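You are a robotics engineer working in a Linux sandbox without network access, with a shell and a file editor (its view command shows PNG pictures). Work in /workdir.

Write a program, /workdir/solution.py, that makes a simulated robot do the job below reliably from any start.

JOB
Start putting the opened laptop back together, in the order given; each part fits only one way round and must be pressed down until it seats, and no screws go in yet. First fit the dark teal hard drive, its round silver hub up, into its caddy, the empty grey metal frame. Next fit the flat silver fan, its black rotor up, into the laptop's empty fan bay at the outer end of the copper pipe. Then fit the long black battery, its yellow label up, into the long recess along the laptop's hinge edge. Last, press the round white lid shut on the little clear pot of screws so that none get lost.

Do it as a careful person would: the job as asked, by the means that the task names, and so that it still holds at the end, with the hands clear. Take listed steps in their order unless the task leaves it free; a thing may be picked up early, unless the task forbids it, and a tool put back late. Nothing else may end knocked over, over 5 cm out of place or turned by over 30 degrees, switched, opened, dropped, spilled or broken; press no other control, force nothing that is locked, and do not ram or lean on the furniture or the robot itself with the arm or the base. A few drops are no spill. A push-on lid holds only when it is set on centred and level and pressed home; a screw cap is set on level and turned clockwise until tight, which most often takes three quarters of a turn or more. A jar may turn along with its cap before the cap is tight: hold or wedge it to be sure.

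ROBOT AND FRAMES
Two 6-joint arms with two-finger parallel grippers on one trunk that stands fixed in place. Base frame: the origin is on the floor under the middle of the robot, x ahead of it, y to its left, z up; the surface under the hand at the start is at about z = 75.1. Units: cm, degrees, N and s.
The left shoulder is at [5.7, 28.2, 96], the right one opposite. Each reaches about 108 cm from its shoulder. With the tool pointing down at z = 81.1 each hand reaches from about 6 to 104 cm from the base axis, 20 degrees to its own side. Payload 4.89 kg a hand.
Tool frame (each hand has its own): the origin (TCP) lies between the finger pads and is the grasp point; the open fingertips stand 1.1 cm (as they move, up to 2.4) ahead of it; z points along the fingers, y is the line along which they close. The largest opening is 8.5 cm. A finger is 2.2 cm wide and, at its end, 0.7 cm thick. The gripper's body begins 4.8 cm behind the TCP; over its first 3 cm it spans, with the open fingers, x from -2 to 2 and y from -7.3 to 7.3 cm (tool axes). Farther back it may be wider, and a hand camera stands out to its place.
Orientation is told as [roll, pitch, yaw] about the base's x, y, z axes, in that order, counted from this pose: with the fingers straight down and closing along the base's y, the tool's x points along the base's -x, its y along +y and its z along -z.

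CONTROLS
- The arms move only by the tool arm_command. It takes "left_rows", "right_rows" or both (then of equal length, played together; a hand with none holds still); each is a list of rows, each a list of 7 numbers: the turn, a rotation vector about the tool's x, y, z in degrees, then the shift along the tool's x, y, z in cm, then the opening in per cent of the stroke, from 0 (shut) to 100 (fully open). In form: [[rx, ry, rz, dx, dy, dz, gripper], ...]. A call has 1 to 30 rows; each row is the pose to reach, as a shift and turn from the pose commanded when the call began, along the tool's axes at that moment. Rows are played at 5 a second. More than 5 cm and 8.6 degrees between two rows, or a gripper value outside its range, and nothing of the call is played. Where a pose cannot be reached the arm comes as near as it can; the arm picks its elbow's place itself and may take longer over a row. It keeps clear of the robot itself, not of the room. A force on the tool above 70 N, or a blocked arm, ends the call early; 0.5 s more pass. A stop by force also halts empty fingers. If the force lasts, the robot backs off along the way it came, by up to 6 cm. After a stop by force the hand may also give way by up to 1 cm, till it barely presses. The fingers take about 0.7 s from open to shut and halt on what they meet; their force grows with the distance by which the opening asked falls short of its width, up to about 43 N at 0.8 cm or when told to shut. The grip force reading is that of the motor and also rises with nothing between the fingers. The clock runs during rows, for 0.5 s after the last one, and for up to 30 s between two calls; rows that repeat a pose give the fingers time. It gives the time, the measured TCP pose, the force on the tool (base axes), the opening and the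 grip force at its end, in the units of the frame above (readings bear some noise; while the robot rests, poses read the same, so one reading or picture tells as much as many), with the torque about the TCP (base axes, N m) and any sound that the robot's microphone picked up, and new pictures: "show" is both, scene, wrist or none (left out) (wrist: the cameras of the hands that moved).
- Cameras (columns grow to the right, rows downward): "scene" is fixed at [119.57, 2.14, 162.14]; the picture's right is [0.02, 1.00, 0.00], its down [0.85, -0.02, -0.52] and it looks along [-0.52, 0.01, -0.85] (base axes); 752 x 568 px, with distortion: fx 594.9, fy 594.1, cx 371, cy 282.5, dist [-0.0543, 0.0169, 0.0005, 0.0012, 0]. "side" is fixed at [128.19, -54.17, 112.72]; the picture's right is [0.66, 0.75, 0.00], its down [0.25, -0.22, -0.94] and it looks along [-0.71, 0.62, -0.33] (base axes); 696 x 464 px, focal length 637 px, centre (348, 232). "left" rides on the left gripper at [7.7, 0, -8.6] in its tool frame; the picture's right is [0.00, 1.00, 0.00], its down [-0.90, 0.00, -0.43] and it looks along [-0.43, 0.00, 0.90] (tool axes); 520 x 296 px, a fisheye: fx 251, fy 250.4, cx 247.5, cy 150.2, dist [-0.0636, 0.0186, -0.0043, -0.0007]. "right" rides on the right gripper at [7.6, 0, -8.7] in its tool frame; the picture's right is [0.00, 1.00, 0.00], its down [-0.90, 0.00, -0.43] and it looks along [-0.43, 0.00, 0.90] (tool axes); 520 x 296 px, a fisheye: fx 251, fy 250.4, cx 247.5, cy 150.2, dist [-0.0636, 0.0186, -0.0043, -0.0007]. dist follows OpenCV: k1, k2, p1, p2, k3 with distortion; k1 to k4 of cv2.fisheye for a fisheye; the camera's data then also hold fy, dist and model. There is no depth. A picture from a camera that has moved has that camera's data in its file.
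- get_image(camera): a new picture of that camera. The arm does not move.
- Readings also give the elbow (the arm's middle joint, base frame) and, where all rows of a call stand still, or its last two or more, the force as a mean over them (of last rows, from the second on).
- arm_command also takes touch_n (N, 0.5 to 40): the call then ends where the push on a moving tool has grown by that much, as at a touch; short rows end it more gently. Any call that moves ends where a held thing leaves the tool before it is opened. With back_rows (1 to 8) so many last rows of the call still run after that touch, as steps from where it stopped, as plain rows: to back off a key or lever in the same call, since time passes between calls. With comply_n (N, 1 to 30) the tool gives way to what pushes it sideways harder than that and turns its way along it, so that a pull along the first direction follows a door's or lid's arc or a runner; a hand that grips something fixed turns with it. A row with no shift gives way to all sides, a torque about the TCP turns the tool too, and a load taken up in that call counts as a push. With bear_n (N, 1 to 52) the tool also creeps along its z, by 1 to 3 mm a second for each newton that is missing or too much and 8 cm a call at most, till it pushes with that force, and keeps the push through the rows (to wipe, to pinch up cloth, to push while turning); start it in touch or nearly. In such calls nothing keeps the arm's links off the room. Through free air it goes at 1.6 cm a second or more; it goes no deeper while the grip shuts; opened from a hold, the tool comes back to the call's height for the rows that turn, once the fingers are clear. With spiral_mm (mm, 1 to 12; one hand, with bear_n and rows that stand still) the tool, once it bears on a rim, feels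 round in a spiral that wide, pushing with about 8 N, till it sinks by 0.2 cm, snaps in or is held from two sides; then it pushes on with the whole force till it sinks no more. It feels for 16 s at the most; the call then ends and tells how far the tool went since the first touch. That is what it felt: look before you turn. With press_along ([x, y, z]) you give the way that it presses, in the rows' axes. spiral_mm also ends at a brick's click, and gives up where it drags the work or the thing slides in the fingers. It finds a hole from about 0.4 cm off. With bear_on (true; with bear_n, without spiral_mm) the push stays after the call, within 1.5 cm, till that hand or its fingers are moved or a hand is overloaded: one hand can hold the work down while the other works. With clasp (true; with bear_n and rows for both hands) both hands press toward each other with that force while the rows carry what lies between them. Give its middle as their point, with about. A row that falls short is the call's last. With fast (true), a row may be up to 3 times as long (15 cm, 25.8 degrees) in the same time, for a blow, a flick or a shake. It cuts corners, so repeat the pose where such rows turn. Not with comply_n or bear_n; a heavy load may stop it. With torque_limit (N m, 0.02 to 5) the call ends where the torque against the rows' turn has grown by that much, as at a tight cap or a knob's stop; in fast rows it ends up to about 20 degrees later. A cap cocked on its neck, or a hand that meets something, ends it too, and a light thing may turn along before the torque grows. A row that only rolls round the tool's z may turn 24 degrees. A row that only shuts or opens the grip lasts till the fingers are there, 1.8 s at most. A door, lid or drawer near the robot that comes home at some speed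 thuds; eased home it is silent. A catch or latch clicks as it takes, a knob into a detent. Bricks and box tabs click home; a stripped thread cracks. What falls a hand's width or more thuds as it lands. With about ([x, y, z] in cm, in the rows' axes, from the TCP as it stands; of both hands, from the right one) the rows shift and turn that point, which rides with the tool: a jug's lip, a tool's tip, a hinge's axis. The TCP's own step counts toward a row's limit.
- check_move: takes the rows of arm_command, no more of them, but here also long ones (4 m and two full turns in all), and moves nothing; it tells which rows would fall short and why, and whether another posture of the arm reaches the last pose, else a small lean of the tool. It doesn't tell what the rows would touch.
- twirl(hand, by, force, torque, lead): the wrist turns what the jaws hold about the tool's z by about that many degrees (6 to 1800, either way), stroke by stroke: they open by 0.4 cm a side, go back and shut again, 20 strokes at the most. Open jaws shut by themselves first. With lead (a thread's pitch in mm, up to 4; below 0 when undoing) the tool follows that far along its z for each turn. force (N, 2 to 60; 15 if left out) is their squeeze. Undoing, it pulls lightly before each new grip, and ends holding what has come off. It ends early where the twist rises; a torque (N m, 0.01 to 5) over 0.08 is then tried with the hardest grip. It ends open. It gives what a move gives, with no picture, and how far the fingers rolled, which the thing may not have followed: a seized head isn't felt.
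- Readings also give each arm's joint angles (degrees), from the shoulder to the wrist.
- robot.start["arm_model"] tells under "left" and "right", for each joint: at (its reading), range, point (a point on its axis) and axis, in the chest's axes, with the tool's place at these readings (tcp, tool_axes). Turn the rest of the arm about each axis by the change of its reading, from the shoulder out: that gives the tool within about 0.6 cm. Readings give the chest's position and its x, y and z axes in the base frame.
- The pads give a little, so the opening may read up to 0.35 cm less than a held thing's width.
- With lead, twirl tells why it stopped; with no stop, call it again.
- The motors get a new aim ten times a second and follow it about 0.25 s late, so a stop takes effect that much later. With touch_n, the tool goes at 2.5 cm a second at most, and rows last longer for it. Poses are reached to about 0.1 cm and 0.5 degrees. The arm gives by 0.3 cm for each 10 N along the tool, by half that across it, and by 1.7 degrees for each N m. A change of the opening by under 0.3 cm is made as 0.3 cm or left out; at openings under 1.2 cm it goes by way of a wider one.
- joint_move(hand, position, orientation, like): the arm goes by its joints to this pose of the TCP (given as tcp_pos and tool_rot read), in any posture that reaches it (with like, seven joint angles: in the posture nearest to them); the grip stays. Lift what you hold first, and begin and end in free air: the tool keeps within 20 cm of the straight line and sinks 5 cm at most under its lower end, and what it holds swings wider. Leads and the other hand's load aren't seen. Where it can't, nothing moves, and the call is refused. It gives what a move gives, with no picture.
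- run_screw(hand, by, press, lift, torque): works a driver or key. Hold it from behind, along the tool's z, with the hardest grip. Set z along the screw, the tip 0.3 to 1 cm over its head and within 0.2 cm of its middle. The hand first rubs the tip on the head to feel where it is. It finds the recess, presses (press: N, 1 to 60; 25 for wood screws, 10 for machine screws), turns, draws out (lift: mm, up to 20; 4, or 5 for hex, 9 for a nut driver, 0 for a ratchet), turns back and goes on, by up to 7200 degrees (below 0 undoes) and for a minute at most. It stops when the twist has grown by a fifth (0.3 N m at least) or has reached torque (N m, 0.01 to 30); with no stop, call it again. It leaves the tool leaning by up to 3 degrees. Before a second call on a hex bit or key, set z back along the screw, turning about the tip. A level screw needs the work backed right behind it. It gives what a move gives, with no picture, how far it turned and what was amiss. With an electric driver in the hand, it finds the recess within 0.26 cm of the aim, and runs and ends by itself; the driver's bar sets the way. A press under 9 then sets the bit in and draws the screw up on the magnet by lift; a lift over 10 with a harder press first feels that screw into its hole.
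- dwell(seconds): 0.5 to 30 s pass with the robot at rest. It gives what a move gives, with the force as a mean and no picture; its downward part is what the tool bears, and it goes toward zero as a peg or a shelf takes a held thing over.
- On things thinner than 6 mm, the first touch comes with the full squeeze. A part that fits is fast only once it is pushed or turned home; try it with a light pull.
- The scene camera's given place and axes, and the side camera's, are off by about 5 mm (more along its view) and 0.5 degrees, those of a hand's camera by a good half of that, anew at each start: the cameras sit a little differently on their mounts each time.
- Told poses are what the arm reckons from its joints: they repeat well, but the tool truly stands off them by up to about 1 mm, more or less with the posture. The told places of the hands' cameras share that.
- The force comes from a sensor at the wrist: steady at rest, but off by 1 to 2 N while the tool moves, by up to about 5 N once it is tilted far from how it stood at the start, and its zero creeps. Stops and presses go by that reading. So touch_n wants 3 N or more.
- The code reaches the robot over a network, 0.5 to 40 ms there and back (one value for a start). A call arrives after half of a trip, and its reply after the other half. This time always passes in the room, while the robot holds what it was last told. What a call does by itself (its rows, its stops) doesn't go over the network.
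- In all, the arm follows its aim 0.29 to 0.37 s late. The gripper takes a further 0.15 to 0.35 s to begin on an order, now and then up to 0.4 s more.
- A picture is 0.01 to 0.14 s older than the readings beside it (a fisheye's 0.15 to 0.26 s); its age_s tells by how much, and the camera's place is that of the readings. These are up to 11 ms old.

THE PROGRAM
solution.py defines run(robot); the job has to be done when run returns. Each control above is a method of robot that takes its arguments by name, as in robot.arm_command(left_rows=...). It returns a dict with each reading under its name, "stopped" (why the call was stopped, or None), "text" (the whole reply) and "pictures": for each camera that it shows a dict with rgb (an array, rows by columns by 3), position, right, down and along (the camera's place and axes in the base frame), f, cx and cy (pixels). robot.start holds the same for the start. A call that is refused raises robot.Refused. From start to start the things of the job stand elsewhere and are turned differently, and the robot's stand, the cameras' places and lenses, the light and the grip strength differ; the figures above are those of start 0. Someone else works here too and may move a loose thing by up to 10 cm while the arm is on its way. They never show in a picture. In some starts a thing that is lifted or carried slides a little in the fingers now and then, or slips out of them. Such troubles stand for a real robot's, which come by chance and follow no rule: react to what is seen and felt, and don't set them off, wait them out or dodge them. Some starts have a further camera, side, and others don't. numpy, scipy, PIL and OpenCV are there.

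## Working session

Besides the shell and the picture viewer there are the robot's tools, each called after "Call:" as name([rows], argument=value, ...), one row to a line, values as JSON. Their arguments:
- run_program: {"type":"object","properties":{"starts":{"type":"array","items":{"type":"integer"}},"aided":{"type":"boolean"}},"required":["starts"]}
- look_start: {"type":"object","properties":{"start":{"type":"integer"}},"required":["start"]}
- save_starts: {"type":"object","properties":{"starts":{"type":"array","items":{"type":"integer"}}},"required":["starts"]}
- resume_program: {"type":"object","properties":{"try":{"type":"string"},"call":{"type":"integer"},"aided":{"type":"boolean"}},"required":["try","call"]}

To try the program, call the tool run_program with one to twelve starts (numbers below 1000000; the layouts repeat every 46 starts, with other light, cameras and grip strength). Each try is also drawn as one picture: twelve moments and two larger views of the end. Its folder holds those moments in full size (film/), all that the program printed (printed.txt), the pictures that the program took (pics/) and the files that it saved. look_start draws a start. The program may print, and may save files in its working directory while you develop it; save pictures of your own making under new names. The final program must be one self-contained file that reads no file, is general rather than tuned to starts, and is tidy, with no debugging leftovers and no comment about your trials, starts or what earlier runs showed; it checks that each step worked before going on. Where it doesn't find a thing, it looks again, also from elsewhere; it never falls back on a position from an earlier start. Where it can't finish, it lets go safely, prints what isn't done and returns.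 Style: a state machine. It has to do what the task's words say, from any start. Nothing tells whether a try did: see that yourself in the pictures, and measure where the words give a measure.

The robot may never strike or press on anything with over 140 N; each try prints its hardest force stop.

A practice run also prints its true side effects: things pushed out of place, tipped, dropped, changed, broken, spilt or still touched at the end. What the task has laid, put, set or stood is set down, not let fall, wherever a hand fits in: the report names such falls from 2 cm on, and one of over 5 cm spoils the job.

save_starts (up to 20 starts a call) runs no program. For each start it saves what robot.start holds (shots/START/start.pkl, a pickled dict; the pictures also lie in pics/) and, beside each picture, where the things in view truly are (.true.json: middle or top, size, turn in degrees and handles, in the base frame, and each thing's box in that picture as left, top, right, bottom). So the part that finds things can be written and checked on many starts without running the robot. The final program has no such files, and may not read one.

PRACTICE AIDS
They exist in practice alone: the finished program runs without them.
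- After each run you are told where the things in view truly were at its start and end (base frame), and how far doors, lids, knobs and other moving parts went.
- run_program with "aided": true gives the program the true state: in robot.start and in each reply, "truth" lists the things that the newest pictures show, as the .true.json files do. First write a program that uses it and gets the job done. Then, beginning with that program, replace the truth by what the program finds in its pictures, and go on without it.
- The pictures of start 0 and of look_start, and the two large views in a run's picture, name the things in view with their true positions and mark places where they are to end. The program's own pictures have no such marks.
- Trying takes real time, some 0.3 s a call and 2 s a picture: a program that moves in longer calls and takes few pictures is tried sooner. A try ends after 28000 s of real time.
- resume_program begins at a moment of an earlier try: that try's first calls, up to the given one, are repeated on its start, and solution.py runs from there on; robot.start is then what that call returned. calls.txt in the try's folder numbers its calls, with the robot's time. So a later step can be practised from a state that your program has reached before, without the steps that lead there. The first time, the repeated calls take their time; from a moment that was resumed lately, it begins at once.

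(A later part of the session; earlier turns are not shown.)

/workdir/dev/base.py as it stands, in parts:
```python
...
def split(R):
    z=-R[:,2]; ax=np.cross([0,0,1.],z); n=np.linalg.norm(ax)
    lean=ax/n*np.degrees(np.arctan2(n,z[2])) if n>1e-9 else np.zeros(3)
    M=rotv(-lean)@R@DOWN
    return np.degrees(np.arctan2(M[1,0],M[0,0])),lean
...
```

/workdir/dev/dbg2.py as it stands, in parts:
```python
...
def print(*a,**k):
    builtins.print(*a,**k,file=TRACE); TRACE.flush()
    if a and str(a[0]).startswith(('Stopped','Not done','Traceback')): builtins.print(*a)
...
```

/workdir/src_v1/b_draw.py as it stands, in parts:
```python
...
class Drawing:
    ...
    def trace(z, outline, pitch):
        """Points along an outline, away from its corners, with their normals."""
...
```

Call:
run_program(starts=[112,113,114,116,118,120,121,122,123,125])

```text
start 112: the program ran to its end; ended at 335 s after 219 calls; force stops 0; side effects: none; picture: runs/029_start112/film.png
truly, at the start (base frame, cm): drive caddy middle [81.7, -4.5, 75.4], turned 48.0 degrees; opened laptop middle [49.6, 18.3, 76.5], turned -89.0 degrees; screw pot middle [60.3, -4.0, 76.1], turned -90.0 degrees; screw pot lid middle [57.0, -13.0, 75.4], turned -90.0 degrees; solid state drive middle [75.5, -28.0, 75.4], turned -98.0 degrees; toothbrush middle [54.9, -3.3, 75.8], turned 23.0 degrees; 4 GB memory module middle [55.9, 26.2, 76.6], turned -89.0 degrees; hard drive middle [79.0, 23.0, 75.4], turned 0.0 degrees; laptop battery middle [68.6, 16.4, 75.5], turned -90.0 degrees; 8 GB memory module middle [82.0, -35.0, 75.2], turned -78.0 degrees; copper heat sink middle [47.3, 29.5, 76.6], turned -89.0 degrees; steel parts dish middle [90.0, 38.0, 76.6], turned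 -90.0 degrees; wireless card middle [46.8, 23.1, 76.7], turned -89.0 degrees; wireless card screw middle [45.3, 23.0, 76.6], turned -89.0 degrees; laptop screen lid middle [49.7, 18.3, 75.3], turned to -0.0 degrees (shut 0.0, open 130.0); fan rotor middle [91.0, 21.0, 75.4], turned to 0.0 degrees (shut 0.0, open 360.0)
truly, at the end (base frame, cm): drive caddy middle [81.6, -4.2, 75.4], turned 48.0 degrees; opened laptop middle [49.6, 18.3, 76.5], turned -89.0 degrees; screw pot middle [60.3, -4.0, 76.1], turned -90.0 degrees; copper heat sink middle [47.3, 29.4, 76.6], turned -89.0 degrees; laptop fan middle [44.1, 29.3, 76.5], turned -89.0 degrees; fan rotor middle [43.6, 29.5, 76.5], turned to 0.1 degrees (shut 0.0, open 360.0); wireless card middle [46.8, 23.0, 76.7], turned -89.0 degrees; 4 GB memory module middle [55.8, 26.2, 76.6], turned -89.0 degrees; laptop battery middle [39.0, 17.4, 76.6], turned -89.0 degrees; laptop screen lid middle [49.7, 18.3, 75.3], turned to -0.0 degrees (shut 0.0, open 130.0); laptop charger cord middle [74.3, -67.2, 77.6]
truly, parts that move: laptop screen lid turns from 0 (shut) to 130 (open) degrees: -0 at the start, -0 to -0 on the way, -0 at the end; fan rotor turns from 0 (shut) to 360 (open) degrees: 0 at the start, 0 to 0.1 on the way, 0.1 at the end
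hard drive f p c l g f P f fan f p c l g f battery f p c l g f lid f p c l g f

start 113: the program ran to its end; ended at 331 s after 224 calls; force stops 0; side effects: none; picture: runs/029_start113/film.png
truly, at the start (base frame, cm): drive caddy middle [74.9, -13.1, 75.4], turned -132.0 degrees; opened laptop middle [49.6, 18.3, 76.5], turned -89.0 degrees; screw pot middle [60.3, -4.0, 76.1], turned -90.0 degrees; screw pot lid middle [57.0, -13.0, 75.4], turned -90.0 degrees; toothbrush middle [54.9, -3.3, 75.8], turned 23.0 degrees; 4 GB memory module middle [55.9, 26.2, 76.6], turned -89.0 degrees; solid state drive middle [75.5, -28.0, 75.4], turned -98.0 degrees; hard drive middle [79.0, 23.0, 75.4], turned 0.0 degrees; laptop battery middle [68.6, 16.4, 75.5], turned -90.0 degrees; copper heat sink middle [47.3, 29.5, 76.6], turned -89.0 degrees; wireless card middle [46.8, 23.1, 76.7], turned -89.0 degrees; steel parts dish middle [90.0, 38.0, 76.6], turned -90.0 degrees; laptop screen lid middle [49.7, 18.3, 75.3], turned to -0.0 degrees (shut 0.0, open 130.0); fan rotor middle [91.0, 21.0, 75.4], turned to 0.0 degrees (shut 0.0, open 360.0); laptop fan middle [91.6, 20.8, 75.4], turned -90.0 degrees; 8 GB memory module middle [82.0, -35.0, 75.2], turned -78.0 degrees
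truly, at the end (base frame, cm): drive caddy middle [74.5, -12.8, 75.4], turned -132.0 degrees; opened laptop middle [49.6, 18.3, 76.5], turned -89.0 degrees; screw pot middle [60.4, -3.9, 76.1], turned -92.0 degrees; copper heat sink middle [47.3, 29.5, 76.6], turned -89.0 degrees; laptop fan middle [44.2, 29.3, 76.5], turned -89.0 degrees; fan rotor middle [43.6, 29.5, 76.5], turned to 0.1 degrees (shut 0.0, open 360.0); wireless card middle [46.8, 23.1, 76.7], turned -89.0 degrees; 4 GB memory module middle [55.9, 26.3, 76.6], turned -89.0 degrees; laptop battery middle [39.0, 17.5, 76.6], turned -89.0 degrees; laptop screen lid middle [49.7, 18.3, 75.3], turned to -0.0 degrees (shut 0.0, open 130.0); laptop charger cord middle [74.3, -67.2, 77.6]
truly, parts that move: laptop screen lid turns from 0 (shut) to 130 (open) degrees: -0 at the start, -0 to -0 on the way, -0 at the end; fan rotor turns from 0 (shut) to 360 (open) degrees: 0 at the start, 0 to 0.1 on the way, 0.1 at the end
hard drive f p c l g f P f fan f p c l g f battery f p c l g f lid f p c l g f

start 114: the program ran to its end; ended at 421 s after 269 calls; force stops 0; side effects: none; picture: runs/029_start114/film.png
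truly, at the start (base frame, cm): drive caddy middle [81.5, -12.4, 75.4], turned 167.0 degrees; opened laptop middle [54.6, 13.3, 76.5], turned -89.0 degrees; screw pot middle [65.3, -9.0, 76.1], turned -90.0 degrees; 4 GB memory module middle [60.9, 21.2, 76.6], turned -89.0 degrees; screw pot lid middle [62.0, -18.0, 75.4], turned -90.0 degrees; copper heat sink middle [52.3, 24.5, 76.6], turned -89.0 degrees; toothbrush middle [59.9, -8.3, 75.8], turned 23.0 degrees; wireless card middle [51.8, 18.1, 76.7], turned -89.0 degrees; laptop screen lid middle [54.7, 13.3, 75.3], turned to -0.0 degrees (shut 0.0, open 130.0); laptop battery middle [73.6, 11.4, 75.5], turned -90.0 degrees; hard drive middle [84.0, 18.0, 75.4], turned 0.0 degrees; solid state drive middle [80.5, -33.0, 75.4], turned -98.0 degrees; 8 GB memory module middle [87.0, -40.0, 75.2], turned -78.0 degrees; steel parts dish middle [95.0, 33.0, 76.6], turned -90.0 degrees; fan rotor middle [96.0, 16.0, 75.4], turned to 0.0 degrees (shut 0.0, open 360.0); laptop fan middle [96.6, 15.8, 75.4], turned -90.0 degrees
truly, at the end (base frame, cm): drive caddy middle [81.5, -11.8, 75.4], turned 167.0 degrees; opened laptop middle [54.6, 13.3, 76.5], turned -89.0 degrees; screw pot middle [65.4, -8.9, 76.1], turned -90.0 degrees; copper heat sink middle [52.3, 24.5, 76.6], turned -89.0 degrees; laptop fan middle [49.2, 24.4, 76.5], turned -87.0 degrees; fan rotor middle [48.6, 24.5, 76.5], turned to 0.0 degrees (shut 0.0, open 360.0); wireless card middle [51.8, 18.1, 76.7], turned -89.0 degrees; 4 GB memory module middle [60.9, 21.2, 76.6], turned -89.0 degrees; laptop battery middle [44.0, 12.5, 76.6], turned -89.0 degrees
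truly, parts that move: laptop screen lid turns from 0 (shut) to 130 (open) degrees: -0 at the start, -0 to -0 on the way, -0 at the end; fan rotor turns from 0 (shut) to 360 (open) degrees: 0 at the start, 0 to 0.1 on the way, 0 at the end
hard drive f p c l g f P f fan f SLIDE f p c l g pop f P f battery f p c l g f lid f p c l g f

start 116: the program ran to its end; ended at 397 s after 260 calls; force stops 0; side effects: none; picture: runs/029_start116/film.png
truly, at the start (base frame, cm): drive caddy middle [84.0, -12.3, 75.4], turned 77.0 degrees; opened laptop middle [49.6, 18.3, 76.5], turned -89.0 degrees; screw pot middle [60.3, -4.0, 76.1], turned -90.0 degrees; 4 GB memory module middle [55.9, 26.2, 76.6], turned -89.0 degrees; copper heat sink middle [47.3, 29.5, 76.6], turned -89.0 degrees; wireless card middle [46.8, 23.1, 76.7], turned -89.0 degrees; laptop screen lid middle [49.7, 18.3, 75.3], turned to -0.0 degrees (shut 0.0, open 130.0); screw pot lid middle [57.0, -13.0, 75.4], turned -90.0 degrees; solid state drive middle [75.5, -28.0, 75.4], turned -98.0 degrees; toothbrush middle [54.9, -3.3, 75.8], turned 23.0 degrees; laptop battery middle [68.6, 16.4, 75.5], turned -90.0 degrees; hard drive middle [79.0, 23.0, 75.4], turned 0.0 degrees; 8 GB memory module middle [82.0, -35.0, 75.2], turned -78.0 degrees; laptop charging plug middle [96.5, -23.9, 75.5], turned 0.0 degrees; steel parts dish middle [90.0, 38.0, 76.6], turned -90.0 degrees; fan rotor middle [91.0, 21.0, 75.4], turned to 0.0 degrees (shut 0.0, open 360.0)
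truly, at the end (base frame, cm): drive caddy middle [83.7, -12.2, 75.4], turned 77.0 degrees; opened laptop middle [49.6, 18.3, 76.5], turned -89.0 degrees; screw pot middle [60.4, -4.0, 76.1], turned -90.0 degrees; copper heat sink middle [47.3, 29.5, 76.6], turned -89.0 degrees; laptop fan middle [44.2, 29.3, 76.5], turned -89.0 degrees; fan rotor middle [43.6, 29.5, 76.5], turned to 0.0 degrees (shut 0.0, open 360.0); wireless card middle [46.8, 23.1, 76.7], turned -89.0 degrees; 4 GB memory module middle [55.9, 26.2, 76.6], turned -89.0 degrees; laptop battery middle [39.0, 17.5, 76.6], turned -89.0 degrees; laptop screen lid middle [49.7, 18.3, 75.3], turned to -0.0 degrees (shut 0.0, open 130.0); laptop charger cord middle [74.3, -67.2, 77.6]
truly, parts that move: laptop screen lid turns from 0 (shut) to 130 (open) degrees: -0 at the start, -0 to -0 on the way, -0 at the end; fan rotor turns from 0 (shut) to 360 (open) degrees: 0 at the start, 0 to 0.1 on the way, 0 at the end
hard drive f p ASIDE SLIP f p c l g f P f fan f p c l g f battery f p c l g f lid f p c l g f

start 118: the program ran to its end; ended at 331 s after 230 calls; force stops 0; side effects: none; picture: runs/029_start118/film.png
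truly, at the start (base frame, cm): drive caddy middle [82.8, 7.7, 75.4], turned -62.0 degrees; opened laptop middle [49.6, 18.3, 76.5], turned -89.0 degrees; screw pot middle [60.3, -4.0, 76.1], turned -90.0 degrees; screw pot lid middle [57.0, -13.0, 75.4], turned -90.0 degrees; toothbrush middle [54.9, -3.3, 75.8], turned 23.0 degrees; 4 GB memory module middle [55.9, 26.2, 76.6], turned -89.0 degrees; copper heat sink middle [47.3, 29.5, 76.6], turned -89.0 degrees; solid state drive middle [75.5, -28.0, 75.4], turned -98.0 degrees; caddy screw middle [90.0, 40.0, 76.3], turned -90.0 degrees; steel parts dish middle [90.0, 38.0, 76.6], turned -90.0 degrees; hard drive middle [79.0, 23.0, 75.4], turned 0.0 degrees; laptop screen lid middle [49.7, 18.3, 75.3], turned to -0.0 degrees (shut 0.0, open 130.0); laptop battery middle [68.6, 16.4, 75.5], turned -90.0 degrees; wireless card middle [46.8, 23.1, 76.7], turned -89.0 degrees; caddy screw middle [92.0, 38.0, 76.3], turned -90.0 degrees; 8 GB memory module middle [82.0, -35.0, 75.2], turned -78.0 degrees
truly, at the end (base frame, cm): drive caddy middle [82.5, 7.3, 75.4], turned -63.0 degrees; opened laptop middle [49.6, 18.3, 76.5], turned -89.0 degrees; screw pot middle [60.4, -4.0, 76.1], turned -90.0 degrees; copper heat sink middle [47.3, 29.4, 76.6], turned -89.0 degrees; laptop fan middle [44.1, 29.3, 76.5], turned -89.0 degrees; fan rotor middle [43.5, 29.5, 76.5], turned to 0.2 degrees (shut 0.0, open 360.0); wireless card middle [46.8, 23.0, 76.7], turned -89.0 degrees; 4 GB memory module middle [55.8, 26.2, 76.6], turned -89.0 degrees; laptop battery middle [38.9, 17.4, 76.6], turned -89.0 degrees; laptop screen lid middle [49.7, 18.3, 75.3], turned to -0.0 degrees (shut 0.0, open 130.0); laptop charger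 cord middle [74.3, -67.2, 77.6]
truly, parts that move: laptop screen lid turns from 0 (shut) to 130 (open) degrees: -0 at the start, -0 to -0 on the way, -0 at the end; fan rotor turns from 0 (shut) to 360 (open) degrees: 0 at the start, 0 to 0.2 on the way, 0.2 at the end
hard drive f p c l g f P f fan f p c l g pop f P f battery f p c l g f lid f p c l g f

start 120: the program ran to its end; ended at 439 s after 288 calls; force stops 0; side effects: none; picture: runs/029_start120/film.png
truly, at the start (base frame, cm): drive caddy middle [79.9, 8.4, 75.4], turned -173.0 degrees; opened laptop middle [49.6, 13.3, 76.5], turned -89.0 degrees; screw pot middle [60.3, -9.0, 76.1], turned -90.0 degrees; screw pot lid middle [57.0, -18.0, 75.4], turned -90.0 degrees; solid state drive middle [75.5, -33.0, 75.4], turned -98.0 degrees; toothbrush middle [54.9, -8.3, 75.8], turned 23.0 degrees; 4 GB memory module middle [55.9, 21.2, 76.6], turned -89.0 degrees; steel parts dish middle [90.0, 33.0, 76.6], turned -90.0 degrees; copper heat sink middle [47.3, 24.5, 76.6], turned -89.0 degrees; hard drive middle [79.0, 18.0, 75.4], turned 0.0 degrees; 8 GB memory module middle [82.0, -40.0, 75.2], turned -78.0 degrees; laptop battery middle [68.6, 11.4, 75.5], turned -90.0 degrees; wireless card middle [46.8, 18.1, 76.7], turned -89.0 degrees; laptop screen lid middle [49.7, 13.3, 75.3], turned to -0.0 degrees (shut 0.0, open 130.0); fan rotor middle [91.0, 16.0, 75.4], turned to 0.0 degrees (shut 0.0, open 360.0); laptop fan middle [91.6, 15.8, 75.4], turned -90.0 degrees
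truly, at the end (base frame, cm): drive caddy middle [79.9, 8.0, 75.4], turned -174.0 degrees; opened laptop middle [49.6, 13.3, 76.5], turned -89.0 degrees; screw pot middle [60.4, -8.9, 76.1], turned -90.0 degrees; copper heat sink middle [47.3, 24.4, 76.6], turned -89.0 degrees; laptop fan middle [44.2, 24.3, 76.5], turned -89.0 degrees; fan rotor middle [43.6, 24.5, 76.5], turned to 0.1 degrees (shut 0.0, open 360.0); 4 GB memory module middle [55.9, 21.2, 76.6], turned -89.0 degrees; wireless card middle [46.8, 18.0, 76.7], turned -89.0 degrees; laptop battery middle [39.0, 12.5, 76.6], turned -89.0 degrees; solid state drive middle [75.5, -33.0, 75.4], turned -98.0 degrees; laptop screen lid middle [49.7, 13.3, 75.3], turned to -0.0 degrees (shut 0.0, open 130.0)
truly, parts that move: laptop screen lid turns from 0 (shut) to 130 (open) degrees: -0 at the start, -0 to -0 on the way, -0 at the end; fan rotor turns from 0 (shut) to 360 (open) degrees: 0 at the start, 0 to 0.1 on the way, 0.1 at the end
hard drive f p c l g f P f fan f p c l g f battery f p c l pop g f hard drive f P f fan f P f battery f P f lid f p c l g f

start 121: the program ran to its end; ended at 496 s after 306 calls; force stops 0; side effects: none; picture: runs/029_start121/film.png
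truly, at the start (base frame, cm): drive caddy middle [94.2, -18.8, 75.4], turned -160.0 degrees; opened laptop middle [54.6, 13.3, 76.5], turned -89.0 degrees; screw pot middle [65.3, -9.0, 76.1], turned -90.0 degrees; wireless card middle [51.8, 18.1, 76.7], turned -89.0 degrees; 4 GB memory module middle [60.9, 21.2, 76.6], turned -89.0 degrees; laptop screen lid middle [54.7, 13.3, 75.3], turned to -0.0 degrees (shut 0.0, open 130.0); copper heat sink middle [52.3, 24.5, 76.6], turned -89.0 degrees; screw pot lid middle [62.0, -18.0, 75.4], turned -90.0 degrees; toothbrush middle [59.9, -8.3, 75.8], turned 23.0 degrees; laptop battery middle [73.6, 11.4, 75.5], turned -90.0 degrees; hard drive middle [84.0, 18.0, 75.4], turned 0.0 degrees; solid state drive middle [80.5, -33.0, 75.4], turned -98.0 degrees
truly, at the end (base frame, cm): drive caddy middle [94.2, -19.3, 75.4], turned -160.0 degrees; opened laptop middle [54.6, 13.3, 76.5], turned -89.0 degrees; screw pot middle [65.3, -9.1, 76.1], turned -90.0 degrees; copper heat sink middle [52.3, 24.5, 76.6], turned -89.0 degrees; laptop fan middle [49.2, 24.3, 76.5], turned -89.0 degrees; fan rotor middle [48.6, 24.5, 76.5], turned to 0.0 degrees (shut 0.0, open 360.0); wireless card middle [51.8, 18.1, 76.7], turned -89.0 degrees; 4 GB memory module middle [60.9, 21.2, 76.6], turned -89.0 degrees; laptop battery middle [44.0, 12.5, 76.6], turned -89.0 degrees
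truly, parts that move: laptop screen lid turns from 0 (shut) to 130 (open) degrees: -0 at the start, -0 to -0 on the way, -0 at the end; fan rotor turns from 0 (shut) to 360 (open) degrees: 0 at the start, 0 to 0 on the way, 0 at the end
hard drive f p ASIDE g f p c l g f P f fan f SLIDE f p c l g f battery f p c l g f lid f p c l l g f

start 122: the program ran to its end; ended at 424 s after 283 calls; force stops 0; side effects: none; picture: runs/029_start122/film.png
truly, at the start (base frame, cm): drive caddy middle [86.9, -10.8, 75.4], turned -106.0 degrees; opened laptop middle [49.6, 18.3, 76.5], turned -89.0 degrees; screw pot middle [60.3, -4.0, 76.1], turned -90.0 degrees; solid state drive middle [75.5, -28.0, 75.4], turned -98.0 degrees; screw pot lid middle [57.0, -13.0, 75.4], turned -90.0 degrees; 8 GB memory module middle [82.0, -35.0, 75.2], turned -78.0 degrees; 4 GB memory module middle [55.9, 26.2, 76.6], turned -89.0 degrees; copper heat sink middle [47.3, 29.5, 76.6], turned -89.0 degrees; toothbrush middle [54.9, -3.3, 75.8], turned 23.0 degrees; hard drive middle [79.0, 23.0, 75.4], turned 0.0 degrees; steel parts dish middle [90.0, 38.0, 76.6], turned -90.0 degrees; wireless card middle [46.8, 23.1, 76.7], turned -89.0 degrees; laptop battery middle [68.6, 16.4, 75.5], turned -90.0 degrees; laptop charging plug middle [96.5, -23.9, 75.5], turned 0.0 degrees; laptop screen lid middle [49.7, 18.3, 75.3], turned to -0.0 degrees (shut 0.0, open 130.0); fan rotor middle [91.0, 21.0, 75.4], turned to 0.0 degrees (shut 0.0, open 360.0)
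truly, at the end (base frame, cm): drive caddy middle [86.5, -10.7, 75.4], turned -106.0 degrees; opened laptop middle [49.6, 18.3, 76.5], turned -89.0 degrees; screw pot middle [60.5, -4.0, 76.1], turned -91.0 degrees; copper heat sink middle [47.3, 29.4, 76.6], turned -89.0 degrees; laptop fan middle [44.2, 29.3, 76.5], turned -89.0 degrees; fan rotor middle [43.6, 29.5, 76.5], turned to 0.1 degrees (shut 0.0, open 360.0); wireless card middle [46.8, 23.0, 76.7], turned -89.0 degrees; 4 GB memory module middle [55.9, 26.2, 76.6], turned -89.0 degrees; laptop battery middle [39.0, 17.4, 76.6], turned -89.0 degrees; laptop screen lid middle [49.7, 18.3, 75.3], turned to -0.0 degrees (shut 0.0, open 130.0); laptop charger cord middle [74.3, -67.2, 77.6]
truly, parts that move: laptop screen lid turns from 0 (shut) to 130 (open) degrees: -0 at the start, -0 to -0 on the way, -0 at the end; fan rotor turns from 0 (shut) to 360 (open) degrees: 0 at the start, 0 to 0.1 on the way, 0.1 at the end
hard drive f p ASIDE SLIP f p c l g f P f fan f p c l g f battery f p c l g f lid f p c l l l l g f

start 123: the program ran to its end; ended at 474 s after 314 calls; force stops 0; side effects: none; picture: runs/029_start123/film.png
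truly, at the start (base frame, cm): drive caddy middle [85.4, -23.6, 75.4], turned -92.0 degrees; opened laptop middle [54.6, 8.3, 76.5], turned -89.0 degrees; screw pot middle [65.3, -14.0, 76.1], turned -90.0 degrees; 4 GB memory module middle [60.9, 16.2, 76.6], turned -89.0 degrees; copper heat sink middle [52.3, 19.5, 76.6], turned -89.0 degrees; screw pot lid middle [62.0, -23.0, 75.4], turned -90.0 degrees; wireless card middle [51.8, 13.1, 76.7], turned -89.0 degrees; laptop screen lid middle [54.7, 8.3, 75.3], turned to -0.0 degrees (shut 0.0, open 130.0); laptop battery middle [73.6, 6.4, 75.5], turned -90.0 degrees; hard drive middle [84.0, 13.0, 75.4], turned 0.0 degrees; toothbrush middle [59.9, -13.3, 75.8], turned 23.0 degrees; solid state drive middle [80.5, -38.0, 75.4], turned -98.0 degrees; steel parts dish middle [95.0, 28.0, 76.6], turned -90.0 degrees; 8 GB memory module middle [87.0, -45.0, 75.2], turned -78.0 degrees; fan rotor middle [96.0, 11.0, 75.4], turned to 0.0 degrees (shut 0.0, open 360.0); laptop fan middle [96.6, 10.8, 75.4], turned -90.0 degrees
truly, at the end (base frame, cm): drive caddy middle [84.9, -23.8, 75.4], turned -92.0 degrees; opened laptop middle [54.6, 8.3, 76.5], turned -89.0 degrees; screw pot middle [65.5, -14.0, 76.1], turned -88.0 degrees; copper heat sink middle [52.3, 19.4, 76.6], turned -89.0 degrees; laptop fan middle [49.1, 19.3, 76.5], turned -89.0 degrees; fan rotor middle [48.6, 19.5, 76.5], turned to -0.2 degrees (shut 0.0, open 360.0); wireless card middle [51.8, 13.0, 76.7], turned -89.0 degrees
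truly, parts that move: laptop screen lid turns from 0 (shut) to 130 (open) degrees: -0 at the start, -0 to -0 on the way, -0 at the end; fan rotor turns from 0 (shut) to 360 (open) degrees: 0 at the start, -0.3 to 0.2 on the way, -0.2 at the end
hard drive f p c l g f P f fan f SLIDE f p SLIP f p c l g pop f P f battery f p c l g f lid f p c l l l l g f

start 125: the program ran to its end; ended at 379 s after 246 calls; force stops 0; side effects: none; picture: runs/029_start125/film.png
truly, at the start (base frame, cm): drive caddy middle [84.4, -16.2, 75.4], turned -123.0 degrees; opened laptop middle [49.6, 13.3, 76.5], turned -89.0 degrees; screw pot middle [60.3, -9.0, 76.1], turned -90.0 degrees; screw pot lid middle [57.0, -18.0, 75.4], turned -90.0 degrees; toothbrush middle [54.9, -8.3, 75.8], turned 23.0 degrees; 4 GB memory module middle [55.9, 21.2, 76.6], turned -89.0 degrees; wireless card middle [46.8, 18.1, 76.7], turned -89.0 degrees; solid state drive middle [75.5, -33.0, 75.4], turned -98.0 degrees; laptop screen lid middle [49.7, 13.3, 75.3], turned to -0.0 degrees (shut 0.0, open 130.0); copper heat sink middle [47.3, 24.5, 76.6], turned -89.0 degrees; laptop battery middle [68.6, 11.4, 75.5], turned -90.0 degrees; 8 GB memory module middle [82.0, -40.0, 75.2], turned -78.0 degrees; hard drive middle [79.0, 18.0, 75.4], turned 0.0 degrees; laptop charging plug middle [96.5, -28.9, 75.5], turned 0.0 degrees
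truly, at the end (base frame, cm): drive caddy middle [84.0, -16.0, 75.4], turned -123.0 degrees; opened laptop middle [49.6, 13.3, 76.5], turned -89.0 degrees; screw pot middle [60.4, -9.0, 76.1], turned -90.0 degrees; copper heat sink middle [47.3, 24.4, 76.6], turned -89.0 degrees; laptop fan middle [44.1, 24.3, 76.5], turned -88.0 degrees; fan rotor middle [43.5, 24.4, 76.5], turned to 0.1 degrees (shut 0.0, open 360.0); 4 GB memory module middle [55.8, 21.2, 76.6], turned -89.0 degrees; wireless card middle [46.8, 18.0, 76.7], turned -89.0 degrees; laptop battery middle [38.9, 12.4, 76.6], turned -88.0 degrees; solid state drive middle [75.5, -33.0, 75.4], turned -98.0 degrees; laptop screen lid middle [49.7, 13.3, 75.3], turned to -0.0 degrees (shut 0.0, open 130.0); laptop charger cord middle [74.3, -72.2, 77.6]
truly, parts that move: laptop screen lid turns from 0 (shut) to 130 (open) degrees: -0 at the start, -0 to -0 on the way, -0 at the end; fan rotor turns from 0 (shut) to 360 (open) degrees: 0 at the start, 0 to 0.1 on the way, 0.1 at the end
hard drive f p c l c l c l g f P f fan f p c l g f battery f p c l g f lid f p c l g f
```

```bash
cd /workdir && grep -n -A60 "PICK lid" runs/029_start123/trace.txt | cut -c1-170 | head -80
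```

```text
122:t389 c248 PICK lid [left] left 0.0 240 0 spare 5.4 9.5 aside None
123-     v58 lid (62.00 -23.06 75.10 | 0.00 t0.0) fit 0.93 shown 0.58 moved 0.05 
124-     feel True off goal (0.02 0.04 0.43 | -0.20 t0.1) tip 0.03 F [-0.6  1.   0.8] w 4.8
125-     v59 lid (61.98 -23.05 75.10 | 0.00 t0.0) fit 0.84 shown 0.58 moved 0.02 
126-     v60 HELD (-0.01 0.00 -2.35 | 119.70 t0.2) [0.86, 0.86, 0.89, 0.0]
127-t405 c260 CARRY lid [left] held (-0.01 0.00 -2.35 | 119.70 t0.2) w 3.67
128-     v61 HELD (0.03 -0.03 -2.35 | 119.70 t0.2) [0.59, 0.52, 0.59, 0.0]
129-     v62 HELD (0.02 0.00 -2.36 | 119.70 t0.2) [0.91, 0.91, 0.91, 0.0]
130-     v62 pot (65.32 -14.04 75.10 | 0.00 t0.0) fit 1.00 shown 1.00 moved 0.02 
131-t407 c263 LOWER lid [left] held (0.02 0.00 -2.36 | 119.70 t0.2) w 3.67
132-     v63 HELD (0.00 0.01 -2.36 | 119.70 t0.2) [0.86, 0.86, 0.86, 0.0]
133-     v63 pot (65.36 -13.99 75.10 | 0.00 t0.0) fit 1.00 shown 0.34 moved 0.06 
134-     feel True off goal (0.02 -0.03 0.96 | -0.00 t0.0) tip 2.22 F [-0.3  0.1  0.8] w 3.67
135-t418 c272 LOWER lid [left] held (0.00 0.01 -2.36 | 119.70 t0.2) w 3.67
136-     v64 HELD (0.01 0.03 -2.36 | 119.70 t0.2) [0.88, 0.88, 0.88, 0.0]
137-     v64 pot (65.36 -14.00 75.10 | 0.00 t0.0) fit 1.00 shown 0.25 moved 0.02 
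138-     feel True off goal (-0.02 0.01 0.97 | 0.00 t0.0) tip 2.23 F [-0.1  0.7  0.2] w 3.67
139-t428 c280 LOWER lid [left] held (0.01 0.03 -2.36 | 119.70 t0.2) w 3.67
140-     v65 HELD (-0.03 0.04 -2.36 | 119.70 t0.2) [0.91, 0.91, 0.91, 0.0]
141-     v65 pot (65.32 -14.01 75.10 | 0.00 t0.0) fit 1.00 shown 0.31 moved 0.03 
142-     feel True off goal (0.03 0.08 0.97 | -0.00 t0.0) tip 2.23 F [-0.4  0.6  0.9] w 3.67
143-t437 c288 LOWER lid [left] held (-0.03 0.04 -2.36 | 119.70 t0.2) w 3.67
144-     v66 HELD (0.01 0.03 -2.36 | 119.70 t0.2) [0.88, 0.88, 0.88, 0.0]
145-     v66 pot (65.32 -14.00 75.10 | 0.00 t0.0) fit 1.00 shown 0.32 moved 0.01 
146-     feel True off goal (0.00 0.04 0.62 | -0.00 t0.0) tip 1.88 F [-0.7  0.8  0.3] w 3.67
147-      >> t454 heard: snap
148-     push [4, 7, 11, 15, 16, 20, 24, 27, 4] sank 0.10 True
149-t457 c305 LET_GO lid [left] held (0.01 0.03 -2.36 | 119.70 t0.2) w 3.67 miss (0.19 -0.08 0.17 | 0.00 t0.1)
150-t461 c307 FIND lid [left] 
151-     v67 REC lid (65.52 -14.14 76.66 | 0.00 t0.1) fit 1.00 shown 0.68 [1.0, 0.98, 1.0, 0.44]
152-t466 c311 JUDGE lid [left] miss (-0.00 0.00 0.06 | 0.00 t0.1) snapped True
153-END t474
```

View /workdir/runs/029_start123/film.png

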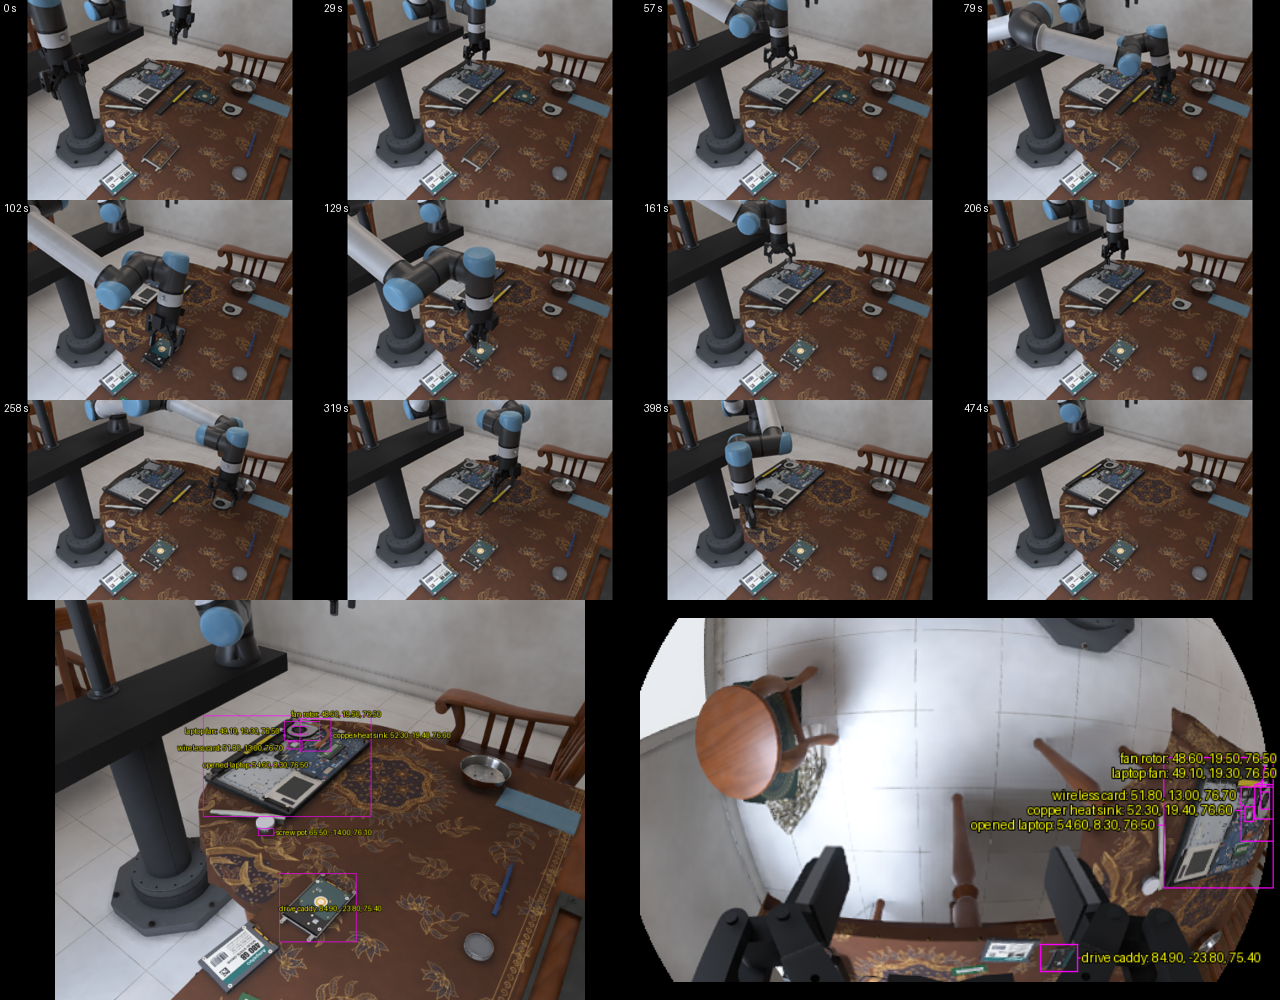

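```bash
cd /workdir && cat > dev/lowstat.py <<'E'
import re,glob,sys
for f in sorted(sum((glob.glob(f'runs/{r}*/trace.txt') for r in sys.argv[1:]),[])):
    out=[];n={};side={}
    for l in open(f):
        m=re.match(r't\d+ c\d+ (\w+) (.*?) \[(\w+)\](.*)',l)
        if not m: continue
        st,part,s,rest=m.groups()
        if st=='LOWER': n[part]=n.get(part,0)+1; side[part]=s[0]
        if st=='LET_GO' and part=='lid': side['m']=rest.split('miss')[-1]
    print(f.split('/')[1],{k[:4]:(v,side[k]) for k,v in n.items()},side.get('m'))
E
python dev/lowstat.py 021 022 029; sed -n 13,75p runs/028_start58/trace.txt | cut -c1-150
```

```text
021_start100 {'hard': (1, 'l'), 'fan': (1, 'l'), 'batt': (1, 'l'), 'lid': (1, 'l')}  (-0.02 -0.07 0.18 | 0.00 t0.2)
021_start101 {'hard': (2, 'r')} None
021_start63 {'hard': (2, 'r'), 'fan': (1, 'l'), 'batt': (1, 'l'), 'lid': (1, 'l')}  (0.06 -0.03 0.16 | 0.00 t0.2)
021_start69 {} None
021_start83 {'hard': (1, 'r'), 'fan': (1, 'l'), 'batt': (1, 'l')} None
021_start89 {'hard': (1, 'l'), 'fan': (1, 'l'), 'batt': (1, 'l'), 'lid': (1, 'l')}  (0.04 -0.06 0.13 | -0.00 t0.1)
021_start93 {'hard': (1, 'l'), 'fan': (1, 'l'), 'batt': (1, 'l'), 'lid': (1, 'l')}  (0.11 -0.07 0.17 | 0.00 t0.1)
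021_start95 {'hard': (1, 'r'), 'fan': (1, 'l'), 'batt': (1, 'l'), 'lid': (1, 'l')}  (0.01 -0.04 0.11 | 0.00 t0.3)
021_start98 {'hard': (1, 'l'), 'fan': (1, 'l'), 'batt': (1, 'l'), 'lid': (1, 'l')}  (0.07 -0.04 0.15 | 0.00 t0.3)
021_start99 {'hard': (1, 'r'), 'fan': (1, 'l'), 'batt': (1, 'l'), 'lid': (1, 'l')}  (0.09 -0.06 0.07 | 0.00 t0.2)
022_start101 {'hard': (1, 'r'), 'fan': (1, 'l'), 'batt': (1, 'l'), 'lid': (1, 'l')}  (0.07 -0.07 0.15 | 0.00 t0.4)
022_start102 {'hard': (1, 'r'), 'fan': (1, 'l'), 'batt': (1, 'l'), 'lid': (1, 'r')}  (0.13 0.10 0.15 | -0.00 t0.2)
022_start105 {'hard': (1, 'l'), 'fan': (1, 'l'), 'batt': (1, 'l'), 'lid': (1, 'l')}  (0.11 -0.06 0.15 | -0.00 t0.4)
022_start106 {'hard': (1, 'r'), 'fan': (1, 'l'), 'batt': (1, 'l'), 'lid': (1, 'l')}  (0.01 -0.14 0.09 | -0.00 t0.1)
022_start107 {'hard': (1, 'l'), 'fan': (1, 'l'), 'batt': (1, 'l'), 'lid': (1, 'l')}  (-0.01 -0.03 0.17 | -0.00 t0.1)
022_start108 {'hard': (1, 'l'), 'fan': (1, 'l'), 'batt': (1, 'l'), 'lid': (1, 'l')}  (0.03 -0.11 0.19 | -0.00 t0.2)
022_start110 {'hard': (1, 'r'), 'fan': (1, 'l'), 'batt': (1, 'l'), 'lid': (1, 'l')}  (0.06 -0.04 0.15 | -0.00 t0.1)
022_start111 {'hard': (1, 'r'), 'fan': (1, 'l'), 'batt': (1, 'l'), 'lid': (1, 'l')}  (0.10 -0.04 0.13 | -0.00 t0.2)
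022_start69 {'hard': (1, 'r'), 'fan': (1, 'l'), 'batt': (1, 'l')} None
022_start83 {'hard': (1, 'r'), 'fan': (1, 'l'), 'batt': (1, 'l'), 'lid': (2, 'l')}  (0.01 -0.16 0.03 | 0.00 t0.2)
029_start112 {'hard': (1, 'l'), 'fan': (1, 'l'), 'batt': (1, 'l'), 'lid': (1, 'l')}  (-0.01 -0.03 0.15 | 0.00 t0.1)
029_start113 {'hard': (1, 'l'), 'fan': (1, 'l'), 'batt': (1, 'l'), 'lid': (1, 'l')}  (0.08 -0.00 0.09 | -0.00 t0.1)
029_start114 {'hard': (1, 'l'), 'fan': (1, 'l'), 'batt': (1, 'l'), 'lid': (1, 'l')}  (0.07 0.04 0.10 | -0.00 t0.2)
029_start116 {'hard': (1, 'r'), 'fan': (1, 'l'), 'batt': (1, 'l'), 'lid': (1, 'l')}  (0.11 -0.09 0.18 | 0.00 t0.1)
029_start118 {'hard': (1, 'l'), 'fan': (1, 'l'), 'batt': (1, 'l'), 'lid': (1, 'l')}  (0.07 -0.09 0.11 | 0.00 t0.1)
029_start120 {'hard': (1, 'l'), 'fan': (1, 'l'), 'batt': (1, 'l'), 'lid': (1, 'l')}  (0.06 -0.00 0.13 | 0.50 t0.3)
029_start121 {'hard': (1, 'r'), 'fan': (1, 'l'), 'batt': (1, 'l'), 'lid': (2, 'l')}  (0.05 -0.16 0.11 | -0.00 t0.2)
029_start122 {'hard': (1, 'r'), 'fan': (1, 'l'), 'batt': (1, 'l'), 'lid': (4, 'l')}  (0.20 -0.09 0.14 | 0.00 t0.1)
029_start123 {'hard': (1, 'r'), 'fan': (1, 'l'), 'batt': (1, 'l'), 'lid': (4, 'l')}  (0.19 -0.08 0.17 | 0.00 t0.1)
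029_start125 {'hard': (3, 'r'), 'fan': (1, 'l'), 'batt': (1, 'l'), 'lid': (1, 'l')}  (0.05 -0.06 0.19 | 0.00 t0.2)
DROP drop (0.33 0.98 1.85 | -0.94 t0.0)
t82 c41 LET_GO fan [left] held (0.84 -0.56 -1.66 | 0.52 t0.0) w 7.25 miss (0.21 0.94 1.77 | -1.08 t0.0)
t85 c43 FIND fan [left] 
     v11 REC fan (44.41 24.37 76.10 | -92.43 t0.8) fit 0.98 shown 1.00 [0.96, 0.98, 0.13, 0.13, 0.96, 0.21]
     v11 laptop (49.64 13.38 75.10 | 91.27 t0.0) fit 0.92 shown 0.66 moved 0.03 
t89 c46 JUDGE fan [left] miss (0.14 0.79 -0.05 | -3.71 t0.8) snapped False
t89 c46 PLAN fan [left] 
t89 c46 PICK fan [left] left -0.8 0 0 spare 11.7 10.5 aside None
     v12 fan (44.42 24.34 76.10 | -92.66 t0.8) fit 0.94 shown 1.00 moved 0.03 
     feel True off goal (0.02 0.00 1.19 | -0.24 t0.2) tip 1.79 F [ 0.1 -0.4  1. ] w 8.23
t98 c51 LET_GO fan [left] held None w 8.23
t101 c53 FIND fan [left] 
     v13 REC fan (44.40 24.36 76.13 | -92.44 t0.8) fit 0.98 shown 1.00 [0.98, 0.98, 0.09, 0.12, 0.98, 0.29]
     v13 laptop (49.64 13.37 75.10 | 91.24 t0.0) fit 0.92 shown 0.66 moved 0.01 
t107 c57 JUDGE fan [left] miss (0.15 0.78 -0.02 | -3.68 t0.8) snapped False
t107 c57 PLAN fan [left] 
t107 c57 PICK fan [left] left -2.0 0 0 spare 11.3 10.0 aside None
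     v14 fan (44.41 24.33 76.13 | -92.61 t0.8) fit 0.94 shown 1.00 moved 0.02 
     feel True off goal (-0.00 -0.06 1.14 | -0.09 t0.2) tip 1.79 F [-0.4 -0.1  1.2] w 8.23
t116 c62 LET_GO fan [left] held None w 8.23
t119 c64 FIND fan [left] 
     v15 REC fan (44.41 24.38 76.10 | -92.40 t0.8) fit 0.99 shown 1.00 [0.99, 0.99, 0.14, 0.12, 0.99, 0.25]
     v15 laptop (49.64 13.40 75.10 | 91.26 t0.0) fit 0.90 shown 0.66 moved 0.02 
t124 c68 JUDGE fan [left] miss (0.14 0.79 -0.05 | -3.67 t0.8) snapped False
t124 c68 PLAN fan [left] 
t124 c68 SLIDE fan [left] 
     v16 fan (44.39 24.38 76.10 | -92.38 t0.8) fit 0.94 shown 0.83 moved 0.02 
     feel True off goal (0.02 -0.01 0.58 | -0.20 t0.2) tip 1.78 F [0.6 0.2 1.1] w 4.44
t137 c75 FIND fan [left] 
     v17 REC fan (44.30 24.33 76.10 | -90.74 t0.4) fit 0.98 shown 1.00 [0.42, 0.98, 0.31, 0.25, 0.98, 0.32]
     v17 laptop (49.64 13.40 75.10 | 91.24 t0.0) fit 0.91 shown 0.62 moved 0.00 
t141 c79 JUDGE fan [left] miss (0.20 0.68 -0.05 | -1.98 t0.4) snapped False
t141 c79 PLAN fan [left] 
t141 c79 PICK fan [left] left -0.8 0 0 spare 11.4 10.5 aside None
     v18 fan (44.32 24.29 76.10 | -90.84 t0.4) fit 0.96 shown 1.00 moved 0.04 
     feel True off goal (-0.01 0.02 1.19 | 0.14 t0.2) tip 1.80 F [-0.3 -0.3  2.5] w 8.23
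t150 c84 LET_GO fan [left] held None w 8.23
t153 c86 FIND fan [left] 
     v19 REC fan (44.30 24.33 76.10 | -90.83 t0.6) fit 0.99 shown 1.00 [0.99, 0.99, 0.17, 0.19, 0.99, 0.26]
     v19 laptop (49.63 13.40 75.10 | 91.24 t0.0) fit 0.94 shown 0.66 moved 0.01 
t158 c90 JUDGE fan [left] miss (0.20 0.69 -0.05 | -2.07 t0.6) snapped False
t158 c90 PLAN fan [left] 
t158 c90 PICK fan [left] left -2.0 0 0 spare 11.0 10.0 aside None
     v20 fan (44.32 24.25 76.10 | -90.86 t0.6) fit 0.95 shown 1.00 moved 0.08 
     feel True off goal (-0.02 0.01 1.11 | -0.15 t0.3) tip 1.70 F [-0.4 -0.6  1.3] w 8.23
t168 c95 LET_GO fan [left] held None w 8.23
t171 c97 FIND fan [left] 
     v21 REC fan (44.28 24.30 76.13 | -90.72 t1.0) fit 0.99 shown 1.00 [0.99, 0.99, 0.16, 0.21, 0.99, 0.23]
     v21 laptop (49.62 13.37 75.10 | 91.25 t0.0) fit 0.92 shown 0.66 moved 0.03 
t176 c101 JUDGE fan [left] miss (0.21 0.68 -0.02 | -1.97 t1.0) snapped False
t176 c101 PLAN fan [left] 
t176 c101 SLIDE fan [left] 
     v22 fan (44.28 24.29 76.13 | -90.60 t1.0) fit 0.96 shown 0.83 moved 0.01 
     feel True off goal (0.01 -0.05 0.55 | 0.22 t0.1) tip 1.79 F [0.5 0.1 1.3] w 4.49
t189 c108 FIND fan [left] 
     v23 REC fan (44.26 24.13 76.14 | -89.83 t0.8) fit 0.97 shown 1.00 [0.38, 0.97, 0.38, 0.3, 0.97, 0.26]
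     v23 laptop (49.65 13.38 75.10 | 91.24 t0.0) fit 0.93 shown 0.57 moved 0.03 
t192 c112 JUDGE fan [left] miss (0.37 0.62 -0.01 | -1.07 t0.8) snapped False
t192 c112 PLAN fan [left] 
t192 c112 PICK fan [left] left -0.8 0 0 spare 11.6 10.5 aside None
     v24 fan (44.26 24.14 76.14 | -90.25 t0.8) fit 0.96 shown 1.00 moved 0.00 
     feel True off goal (-0.01 0.03 1.15 | -0.25 t0.4) tip 1.80 F [ 0.1 -0.4  0.4] w 8.21
t201 c117 LET_GO fan [left] held None w 8.21
```

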